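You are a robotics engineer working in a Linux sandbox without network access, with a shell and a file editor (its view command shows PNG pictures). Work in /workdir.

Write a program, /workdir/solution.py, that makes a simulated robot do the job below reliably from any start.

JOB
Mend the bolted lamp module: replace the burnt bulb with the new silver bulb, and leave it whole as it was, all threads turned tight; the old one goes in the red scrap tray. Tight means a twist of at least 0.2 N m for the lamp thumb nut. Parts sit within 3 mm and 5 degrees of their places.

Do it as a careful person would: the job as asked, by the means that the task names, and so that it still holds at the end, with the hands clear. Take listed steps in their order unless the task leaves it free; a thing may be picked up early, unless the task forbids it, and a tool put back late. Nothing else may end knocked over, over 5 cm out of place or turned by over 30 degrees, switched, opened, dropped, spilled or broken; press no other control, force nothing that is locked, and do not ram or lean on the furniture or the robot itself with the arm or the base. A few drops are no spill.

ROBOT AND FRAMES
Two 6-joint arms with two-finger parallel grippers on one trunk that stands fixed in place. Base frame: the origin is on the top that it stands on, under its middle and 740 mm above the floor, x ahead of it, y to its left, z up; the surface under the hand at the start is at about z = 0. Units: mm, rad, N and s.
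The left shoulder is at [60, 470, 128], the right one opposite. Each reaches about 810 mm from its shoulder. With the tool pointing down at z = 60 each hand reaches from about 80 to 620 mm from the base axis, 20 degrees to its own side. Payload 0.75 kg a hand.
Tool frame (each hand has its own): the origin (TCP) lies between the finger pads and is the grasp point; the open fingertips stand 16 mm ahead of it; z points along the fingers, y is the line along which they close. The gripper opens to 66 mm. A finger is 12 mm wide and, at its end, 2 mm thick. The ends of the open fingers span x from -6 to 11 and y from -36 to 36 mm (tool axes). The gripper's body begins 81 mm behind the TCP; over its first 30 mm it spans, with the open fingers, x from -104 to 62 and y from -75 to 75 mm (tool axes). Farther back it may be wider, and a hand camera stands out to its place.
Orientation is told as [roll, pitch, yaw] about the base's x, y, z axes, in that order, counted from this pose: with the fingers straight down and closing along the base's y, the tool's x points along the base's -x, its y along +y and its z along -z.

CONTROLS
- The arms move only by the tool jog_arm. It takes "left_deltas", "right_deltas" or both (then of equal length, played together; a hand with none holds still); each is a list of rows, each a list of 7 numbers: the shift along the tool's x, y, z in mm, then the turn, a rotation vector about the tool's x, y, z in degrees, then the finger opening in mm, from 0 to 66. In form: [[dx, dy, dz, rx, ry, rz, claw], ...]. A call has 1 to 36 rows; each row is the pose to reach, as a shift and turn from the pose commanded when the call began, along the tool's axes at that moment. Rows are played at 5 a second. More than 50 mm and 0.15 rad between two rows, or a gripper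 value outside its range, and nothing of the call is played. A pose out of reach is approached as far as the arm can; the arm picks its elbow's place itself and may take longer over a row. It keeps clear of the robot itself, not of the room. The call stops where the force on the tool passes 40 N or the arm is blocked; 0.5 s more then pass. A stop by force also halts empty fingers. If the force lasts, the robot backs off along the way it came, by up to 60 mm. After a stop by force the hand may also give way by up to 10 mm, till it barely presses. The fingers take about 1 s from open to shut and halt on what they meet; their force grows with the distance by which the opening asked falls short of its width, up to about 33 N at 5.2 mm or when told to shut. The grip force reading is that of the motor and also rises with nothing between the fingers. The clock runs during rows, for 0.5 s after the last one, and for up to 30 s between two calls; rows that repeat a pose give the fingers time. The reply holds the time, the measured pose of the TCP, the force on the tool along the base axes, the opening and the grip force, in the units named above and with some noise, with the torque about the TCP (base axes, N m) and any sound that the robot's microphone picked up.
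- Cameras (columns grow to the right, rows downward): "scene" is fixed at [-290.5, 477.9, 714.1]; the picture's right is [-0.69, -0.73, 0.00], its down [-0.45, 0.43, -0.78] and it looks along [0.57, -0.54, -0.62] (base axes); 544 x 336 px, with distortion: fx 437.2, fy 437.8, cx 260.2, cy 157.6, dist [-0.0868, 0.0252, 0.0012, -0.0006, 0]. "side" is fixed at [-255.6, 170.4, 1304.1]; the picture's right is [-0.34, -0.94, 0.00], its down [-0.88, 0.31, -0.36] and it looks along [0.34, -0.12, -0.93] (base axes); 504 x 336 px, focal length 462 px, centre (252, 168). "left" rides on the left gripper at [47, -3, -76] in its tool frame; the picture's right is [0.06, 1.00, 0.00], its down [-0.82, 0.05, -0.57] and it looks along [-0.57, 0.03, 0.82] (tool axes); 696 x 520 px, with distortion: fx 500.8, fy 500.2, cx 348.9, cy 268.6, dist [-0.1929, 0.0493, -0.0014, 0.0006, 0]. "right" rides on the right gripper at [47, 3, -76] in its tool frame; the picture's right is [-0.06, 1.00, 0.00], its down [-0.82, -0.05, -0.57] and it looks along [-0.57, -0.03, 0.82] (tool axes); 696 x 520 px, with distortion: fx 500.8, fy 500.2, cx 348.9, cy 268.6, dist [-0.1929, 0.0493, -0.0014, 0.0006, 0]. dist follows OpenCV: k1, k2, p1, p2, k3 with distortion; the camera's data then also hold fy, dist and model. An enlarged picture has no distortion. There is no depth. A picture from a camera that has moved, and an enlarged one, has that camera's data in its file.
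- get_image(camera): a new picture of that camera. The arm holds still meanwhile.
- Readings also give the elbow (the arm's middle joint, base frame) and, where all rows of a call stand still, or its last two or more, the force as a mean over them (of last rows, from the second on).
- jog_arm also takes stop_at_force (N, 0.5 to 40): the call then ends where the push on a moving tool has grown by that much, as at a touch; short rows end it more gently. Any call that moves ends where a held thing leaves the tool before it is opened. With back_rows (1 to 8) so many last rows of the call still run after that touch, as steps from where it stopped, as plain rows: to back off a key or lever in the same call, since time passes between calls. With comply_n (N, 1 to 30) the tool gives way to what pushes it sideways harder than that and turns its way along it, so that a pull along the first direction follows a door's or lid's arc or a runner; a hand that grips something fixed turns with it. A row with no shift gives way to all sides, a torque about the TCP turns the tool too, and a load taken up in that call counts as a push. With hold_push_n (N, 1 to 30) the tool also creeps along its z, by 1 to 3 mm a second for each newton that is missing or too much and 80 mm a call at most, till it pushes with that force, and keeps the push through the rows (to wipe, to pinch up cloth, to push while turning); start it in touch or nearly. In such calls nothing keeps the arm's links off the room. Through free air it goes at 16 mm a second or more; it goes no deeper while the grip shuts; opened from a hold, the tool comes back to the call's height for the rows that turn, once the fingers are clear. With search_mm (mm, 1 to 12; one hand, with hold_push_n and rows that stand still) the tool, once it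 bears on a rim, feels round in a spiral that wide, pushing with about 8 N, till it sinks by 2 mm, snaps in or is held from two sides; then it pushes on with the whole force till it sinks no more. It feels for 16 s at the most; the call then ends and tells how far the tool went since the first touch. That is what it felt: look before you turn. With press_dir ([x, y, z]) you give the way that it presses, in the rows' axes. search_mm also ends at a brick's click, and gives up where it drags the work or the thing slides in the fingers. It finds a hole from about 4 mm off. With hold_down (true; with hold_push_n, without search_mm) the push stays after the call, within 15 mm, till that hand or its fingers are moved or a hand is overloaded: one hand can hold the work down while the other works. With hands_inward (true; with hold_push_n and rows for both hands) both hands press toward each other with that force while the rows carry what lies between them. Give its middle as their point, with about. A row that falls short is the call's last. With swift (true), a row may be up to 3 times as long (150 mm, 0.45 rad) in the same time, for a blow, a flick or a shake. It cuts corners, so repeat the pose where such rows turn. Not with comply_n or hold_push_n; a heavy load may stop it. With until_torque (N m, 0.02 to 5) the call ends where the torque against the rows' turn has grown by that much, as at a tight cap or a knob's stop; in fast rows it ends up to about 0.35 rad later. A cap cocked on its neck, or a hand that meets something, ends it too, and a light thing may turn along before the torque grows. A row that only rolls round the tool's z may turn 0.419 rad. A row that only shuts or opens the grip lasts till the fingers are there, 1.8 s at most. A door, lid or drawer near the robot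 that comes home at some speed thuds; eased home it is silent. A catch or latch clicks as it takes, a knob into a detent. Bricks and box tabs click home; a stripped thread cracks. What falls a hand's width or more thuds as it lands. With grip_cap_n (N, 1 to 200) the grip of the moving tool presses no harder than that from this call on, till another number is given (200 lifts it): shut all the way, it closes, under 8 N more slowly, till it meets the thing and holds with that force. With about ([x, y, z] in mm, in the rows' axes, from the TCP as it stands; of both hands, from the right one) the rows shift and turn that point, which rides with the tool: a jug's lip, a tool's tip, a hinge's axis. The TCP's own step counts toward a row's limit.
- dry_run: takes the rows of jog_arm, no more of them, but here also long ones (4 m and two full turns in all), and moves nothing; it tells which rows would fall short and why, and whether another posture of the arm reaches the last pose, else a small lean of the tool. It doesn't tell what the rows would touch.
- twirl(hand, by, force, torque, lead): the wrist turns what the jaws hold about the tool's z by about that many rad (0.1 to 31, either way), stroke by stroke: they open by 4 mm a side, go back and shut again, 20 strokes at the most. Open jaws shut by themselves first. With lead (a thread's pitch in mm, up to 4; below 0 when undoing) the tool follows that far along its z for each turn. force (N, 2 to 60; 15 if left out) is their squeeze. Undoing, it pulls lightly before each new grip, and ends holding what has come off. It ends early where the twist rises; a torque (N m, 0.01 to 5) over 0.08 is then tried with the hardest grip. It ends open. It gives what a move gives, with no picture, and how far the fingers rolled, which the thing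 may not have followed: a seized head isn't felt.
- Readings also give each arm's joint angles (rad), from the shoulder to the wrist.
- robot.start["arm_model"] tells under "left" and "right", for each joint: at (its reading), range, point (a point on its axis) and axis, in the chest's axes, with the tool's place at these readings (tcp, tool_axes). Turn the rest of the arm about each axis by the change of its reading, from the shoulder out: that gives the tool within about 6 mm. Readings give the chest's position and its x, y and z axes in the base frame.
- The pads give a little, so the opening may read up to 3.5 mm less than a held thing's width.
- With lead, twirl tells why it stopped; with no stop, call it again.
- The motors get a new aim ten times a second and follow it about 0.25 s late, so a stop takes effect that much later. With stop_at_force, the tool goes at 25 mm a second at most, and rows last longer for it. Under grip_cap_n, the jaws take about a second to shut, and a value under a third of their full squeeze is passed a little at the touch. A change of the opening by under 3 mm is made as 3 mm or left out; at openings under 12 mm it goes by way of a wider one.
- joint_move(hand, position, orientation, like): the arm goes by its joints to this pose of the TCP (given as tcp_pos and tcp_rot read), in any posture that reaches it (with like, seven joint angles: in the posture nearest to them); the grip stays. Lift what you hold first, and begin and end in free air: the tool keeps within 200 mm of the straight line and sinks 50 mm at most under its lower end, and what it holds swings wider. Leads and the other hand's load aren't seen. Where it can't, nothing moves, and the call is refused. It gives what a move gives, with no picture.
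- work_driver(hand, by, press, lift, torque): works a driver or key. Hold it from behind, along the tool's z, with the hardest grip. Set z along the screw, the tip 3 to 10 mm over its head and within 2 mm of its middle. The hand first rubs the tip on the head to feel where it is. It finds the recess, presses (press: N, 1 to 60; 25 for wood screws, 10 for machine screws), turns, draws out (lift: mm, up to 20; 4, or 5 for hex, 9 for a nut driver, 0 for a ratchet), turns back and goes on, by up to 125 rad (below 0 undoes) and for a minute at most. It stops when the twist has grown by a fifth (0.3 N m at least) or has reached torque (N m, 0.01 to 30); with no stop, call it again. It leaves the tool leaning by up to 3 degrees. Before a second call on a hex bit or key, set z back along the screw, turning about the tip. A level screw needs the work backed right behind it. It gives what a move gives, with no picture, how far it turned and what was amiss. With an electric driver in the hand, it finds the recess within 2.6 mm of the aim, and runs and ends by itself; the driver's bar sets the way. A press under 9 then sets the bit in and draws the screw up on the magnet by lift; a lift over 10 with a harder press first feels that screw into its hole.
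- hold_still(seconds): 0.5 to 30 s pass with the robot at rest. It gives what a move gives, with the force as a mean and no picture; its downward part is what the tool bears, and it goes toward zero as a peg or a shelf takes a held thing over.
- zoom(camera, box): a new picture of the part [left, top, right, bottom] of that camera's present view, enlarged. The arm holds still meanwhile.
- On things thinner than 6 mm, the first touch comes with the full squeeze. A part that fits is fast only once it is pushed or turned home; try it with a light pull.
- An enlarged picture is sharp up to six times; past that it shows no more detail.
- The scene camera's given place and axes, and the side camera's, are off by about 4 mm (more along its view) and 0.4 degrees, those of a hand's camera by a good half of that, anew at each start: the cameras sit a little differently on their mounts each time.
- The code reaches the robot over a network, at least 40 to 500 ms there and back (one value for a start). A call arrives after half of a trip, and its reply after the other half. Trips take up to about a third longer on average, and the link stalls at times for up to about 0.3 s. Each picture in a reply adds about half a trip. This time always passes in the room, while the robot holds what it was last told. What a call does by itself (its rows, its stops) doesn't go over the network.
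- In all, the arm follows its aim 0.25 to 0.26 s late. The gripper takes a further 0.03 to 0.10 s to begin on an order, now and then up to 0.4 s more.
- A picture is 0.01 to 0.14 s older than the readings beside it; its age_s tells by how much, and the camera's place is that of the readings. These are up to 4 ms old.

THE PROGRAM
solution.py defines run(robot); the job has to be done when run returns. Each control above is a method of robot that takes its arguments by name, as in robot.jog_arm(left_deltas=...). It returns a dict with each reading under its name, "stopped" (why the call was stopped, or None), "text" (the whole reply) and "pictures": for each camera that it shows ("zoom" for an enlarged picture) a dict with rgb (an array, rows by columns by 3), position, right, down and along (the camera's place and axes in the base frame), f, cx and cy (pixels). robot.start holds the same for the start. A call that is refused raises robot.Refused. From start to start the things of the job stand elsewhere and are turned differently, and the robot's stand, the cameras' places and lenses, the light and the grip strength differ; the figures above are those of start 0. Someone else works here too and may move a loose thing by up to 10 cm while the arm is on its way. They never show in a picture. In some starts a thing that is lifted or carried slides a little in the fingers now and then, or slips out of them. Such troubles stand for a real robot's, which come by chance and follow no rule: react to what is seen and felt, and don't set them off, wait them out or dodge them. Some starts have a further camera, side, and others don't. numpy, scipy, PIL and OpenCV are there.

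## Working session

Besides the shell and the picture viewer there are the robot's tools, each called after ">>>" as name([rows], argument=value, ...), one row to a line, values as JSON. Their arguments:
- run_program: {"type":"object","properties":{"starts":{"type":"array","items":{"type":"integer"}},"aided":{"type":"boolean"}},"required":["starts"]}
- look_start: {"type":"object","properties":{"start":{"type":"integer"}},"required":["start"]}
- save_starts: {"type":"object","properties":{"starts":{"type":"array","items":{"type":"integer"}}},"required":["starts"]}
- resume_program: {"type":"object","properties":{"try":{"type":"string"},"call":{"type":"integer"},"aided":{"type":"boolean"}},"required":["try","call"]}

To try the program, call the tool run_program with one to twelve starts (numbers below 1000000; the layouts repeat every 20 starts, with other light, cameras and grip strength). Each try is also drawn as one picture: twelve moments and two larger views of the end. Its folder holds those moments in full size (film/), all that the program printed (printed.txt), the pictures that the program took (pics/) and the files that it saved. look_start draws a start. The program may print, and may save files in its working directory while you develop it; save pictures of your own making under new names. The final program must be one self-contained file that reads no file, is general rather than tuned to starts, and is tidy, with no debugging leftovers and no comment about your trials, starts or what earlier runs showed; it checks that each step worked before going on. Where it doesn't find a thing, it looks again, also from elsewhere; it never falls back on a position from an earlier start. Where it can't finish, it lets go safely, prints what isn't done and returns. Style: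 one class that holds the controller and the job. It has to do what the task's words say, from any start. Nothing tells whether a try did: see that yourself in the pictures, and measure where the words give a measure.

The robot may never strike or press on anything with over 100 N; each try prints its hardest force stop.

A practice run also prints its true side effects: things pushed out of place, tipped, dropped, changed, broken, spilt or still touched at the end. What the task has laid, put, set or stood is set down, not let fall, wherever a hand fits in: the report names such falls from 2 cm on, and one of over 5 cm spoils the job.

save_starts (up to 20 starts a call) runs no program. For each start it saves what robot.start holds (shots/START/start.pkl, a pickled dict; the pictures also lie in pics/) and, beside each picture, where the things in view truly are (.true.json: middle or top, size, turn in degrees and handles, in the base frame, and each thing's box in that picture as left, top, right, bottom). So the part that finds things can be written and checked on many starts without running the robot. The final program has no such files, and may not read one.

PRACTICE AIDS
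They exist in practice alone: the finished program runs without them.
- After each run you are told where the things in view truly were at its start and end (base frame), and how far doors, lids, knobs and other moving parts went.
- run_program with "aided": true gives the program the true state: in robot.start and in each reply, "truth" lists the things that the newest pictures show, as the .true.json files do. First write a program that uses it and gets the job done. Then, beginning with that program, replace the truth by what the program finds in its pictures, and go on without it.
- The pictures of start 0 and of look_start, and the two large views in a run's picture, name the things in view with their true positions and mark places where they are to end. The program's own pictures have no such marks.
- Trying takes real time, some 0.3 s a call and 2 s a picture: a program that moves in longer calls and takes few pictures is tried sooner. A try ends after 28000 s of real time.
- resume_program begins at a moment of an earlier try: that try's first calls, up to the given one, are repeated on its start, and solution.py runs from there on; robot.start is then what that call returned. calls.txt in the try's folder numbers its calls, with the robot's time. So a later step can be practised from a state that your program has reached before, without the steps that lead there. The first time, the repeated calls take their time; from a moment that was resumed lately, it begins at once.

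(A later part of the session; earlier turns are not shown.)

View /workdir/view/m.png

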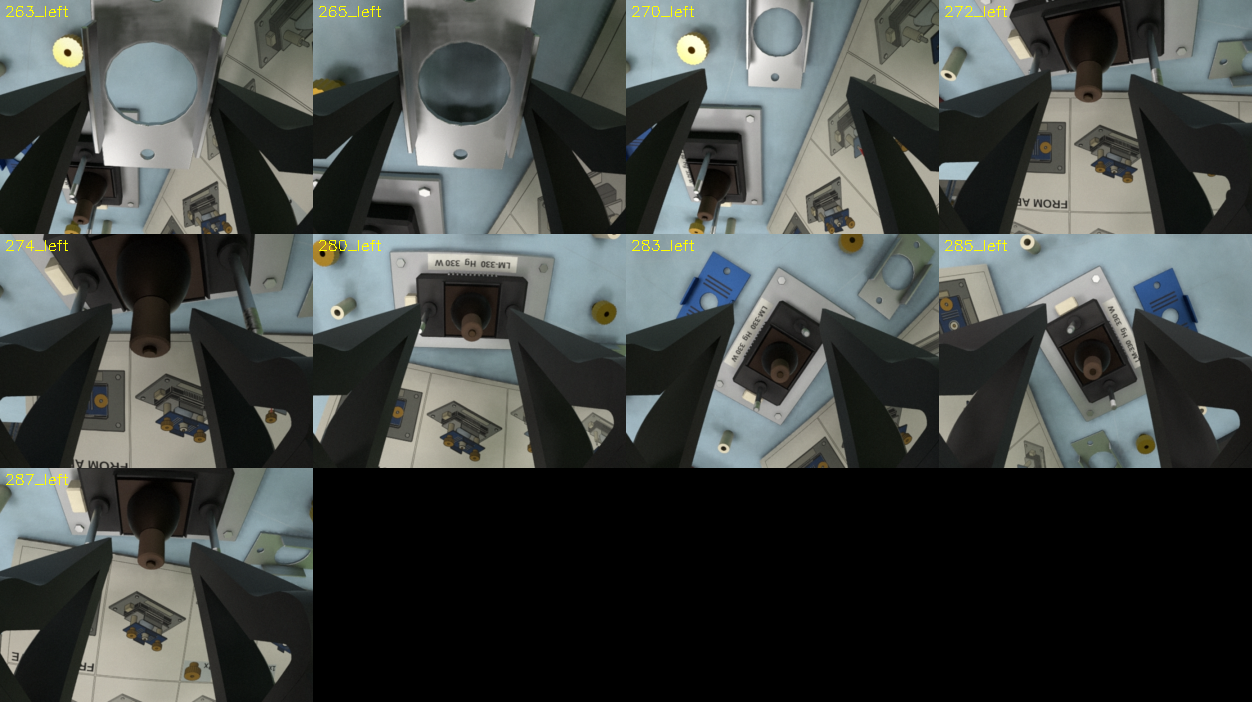

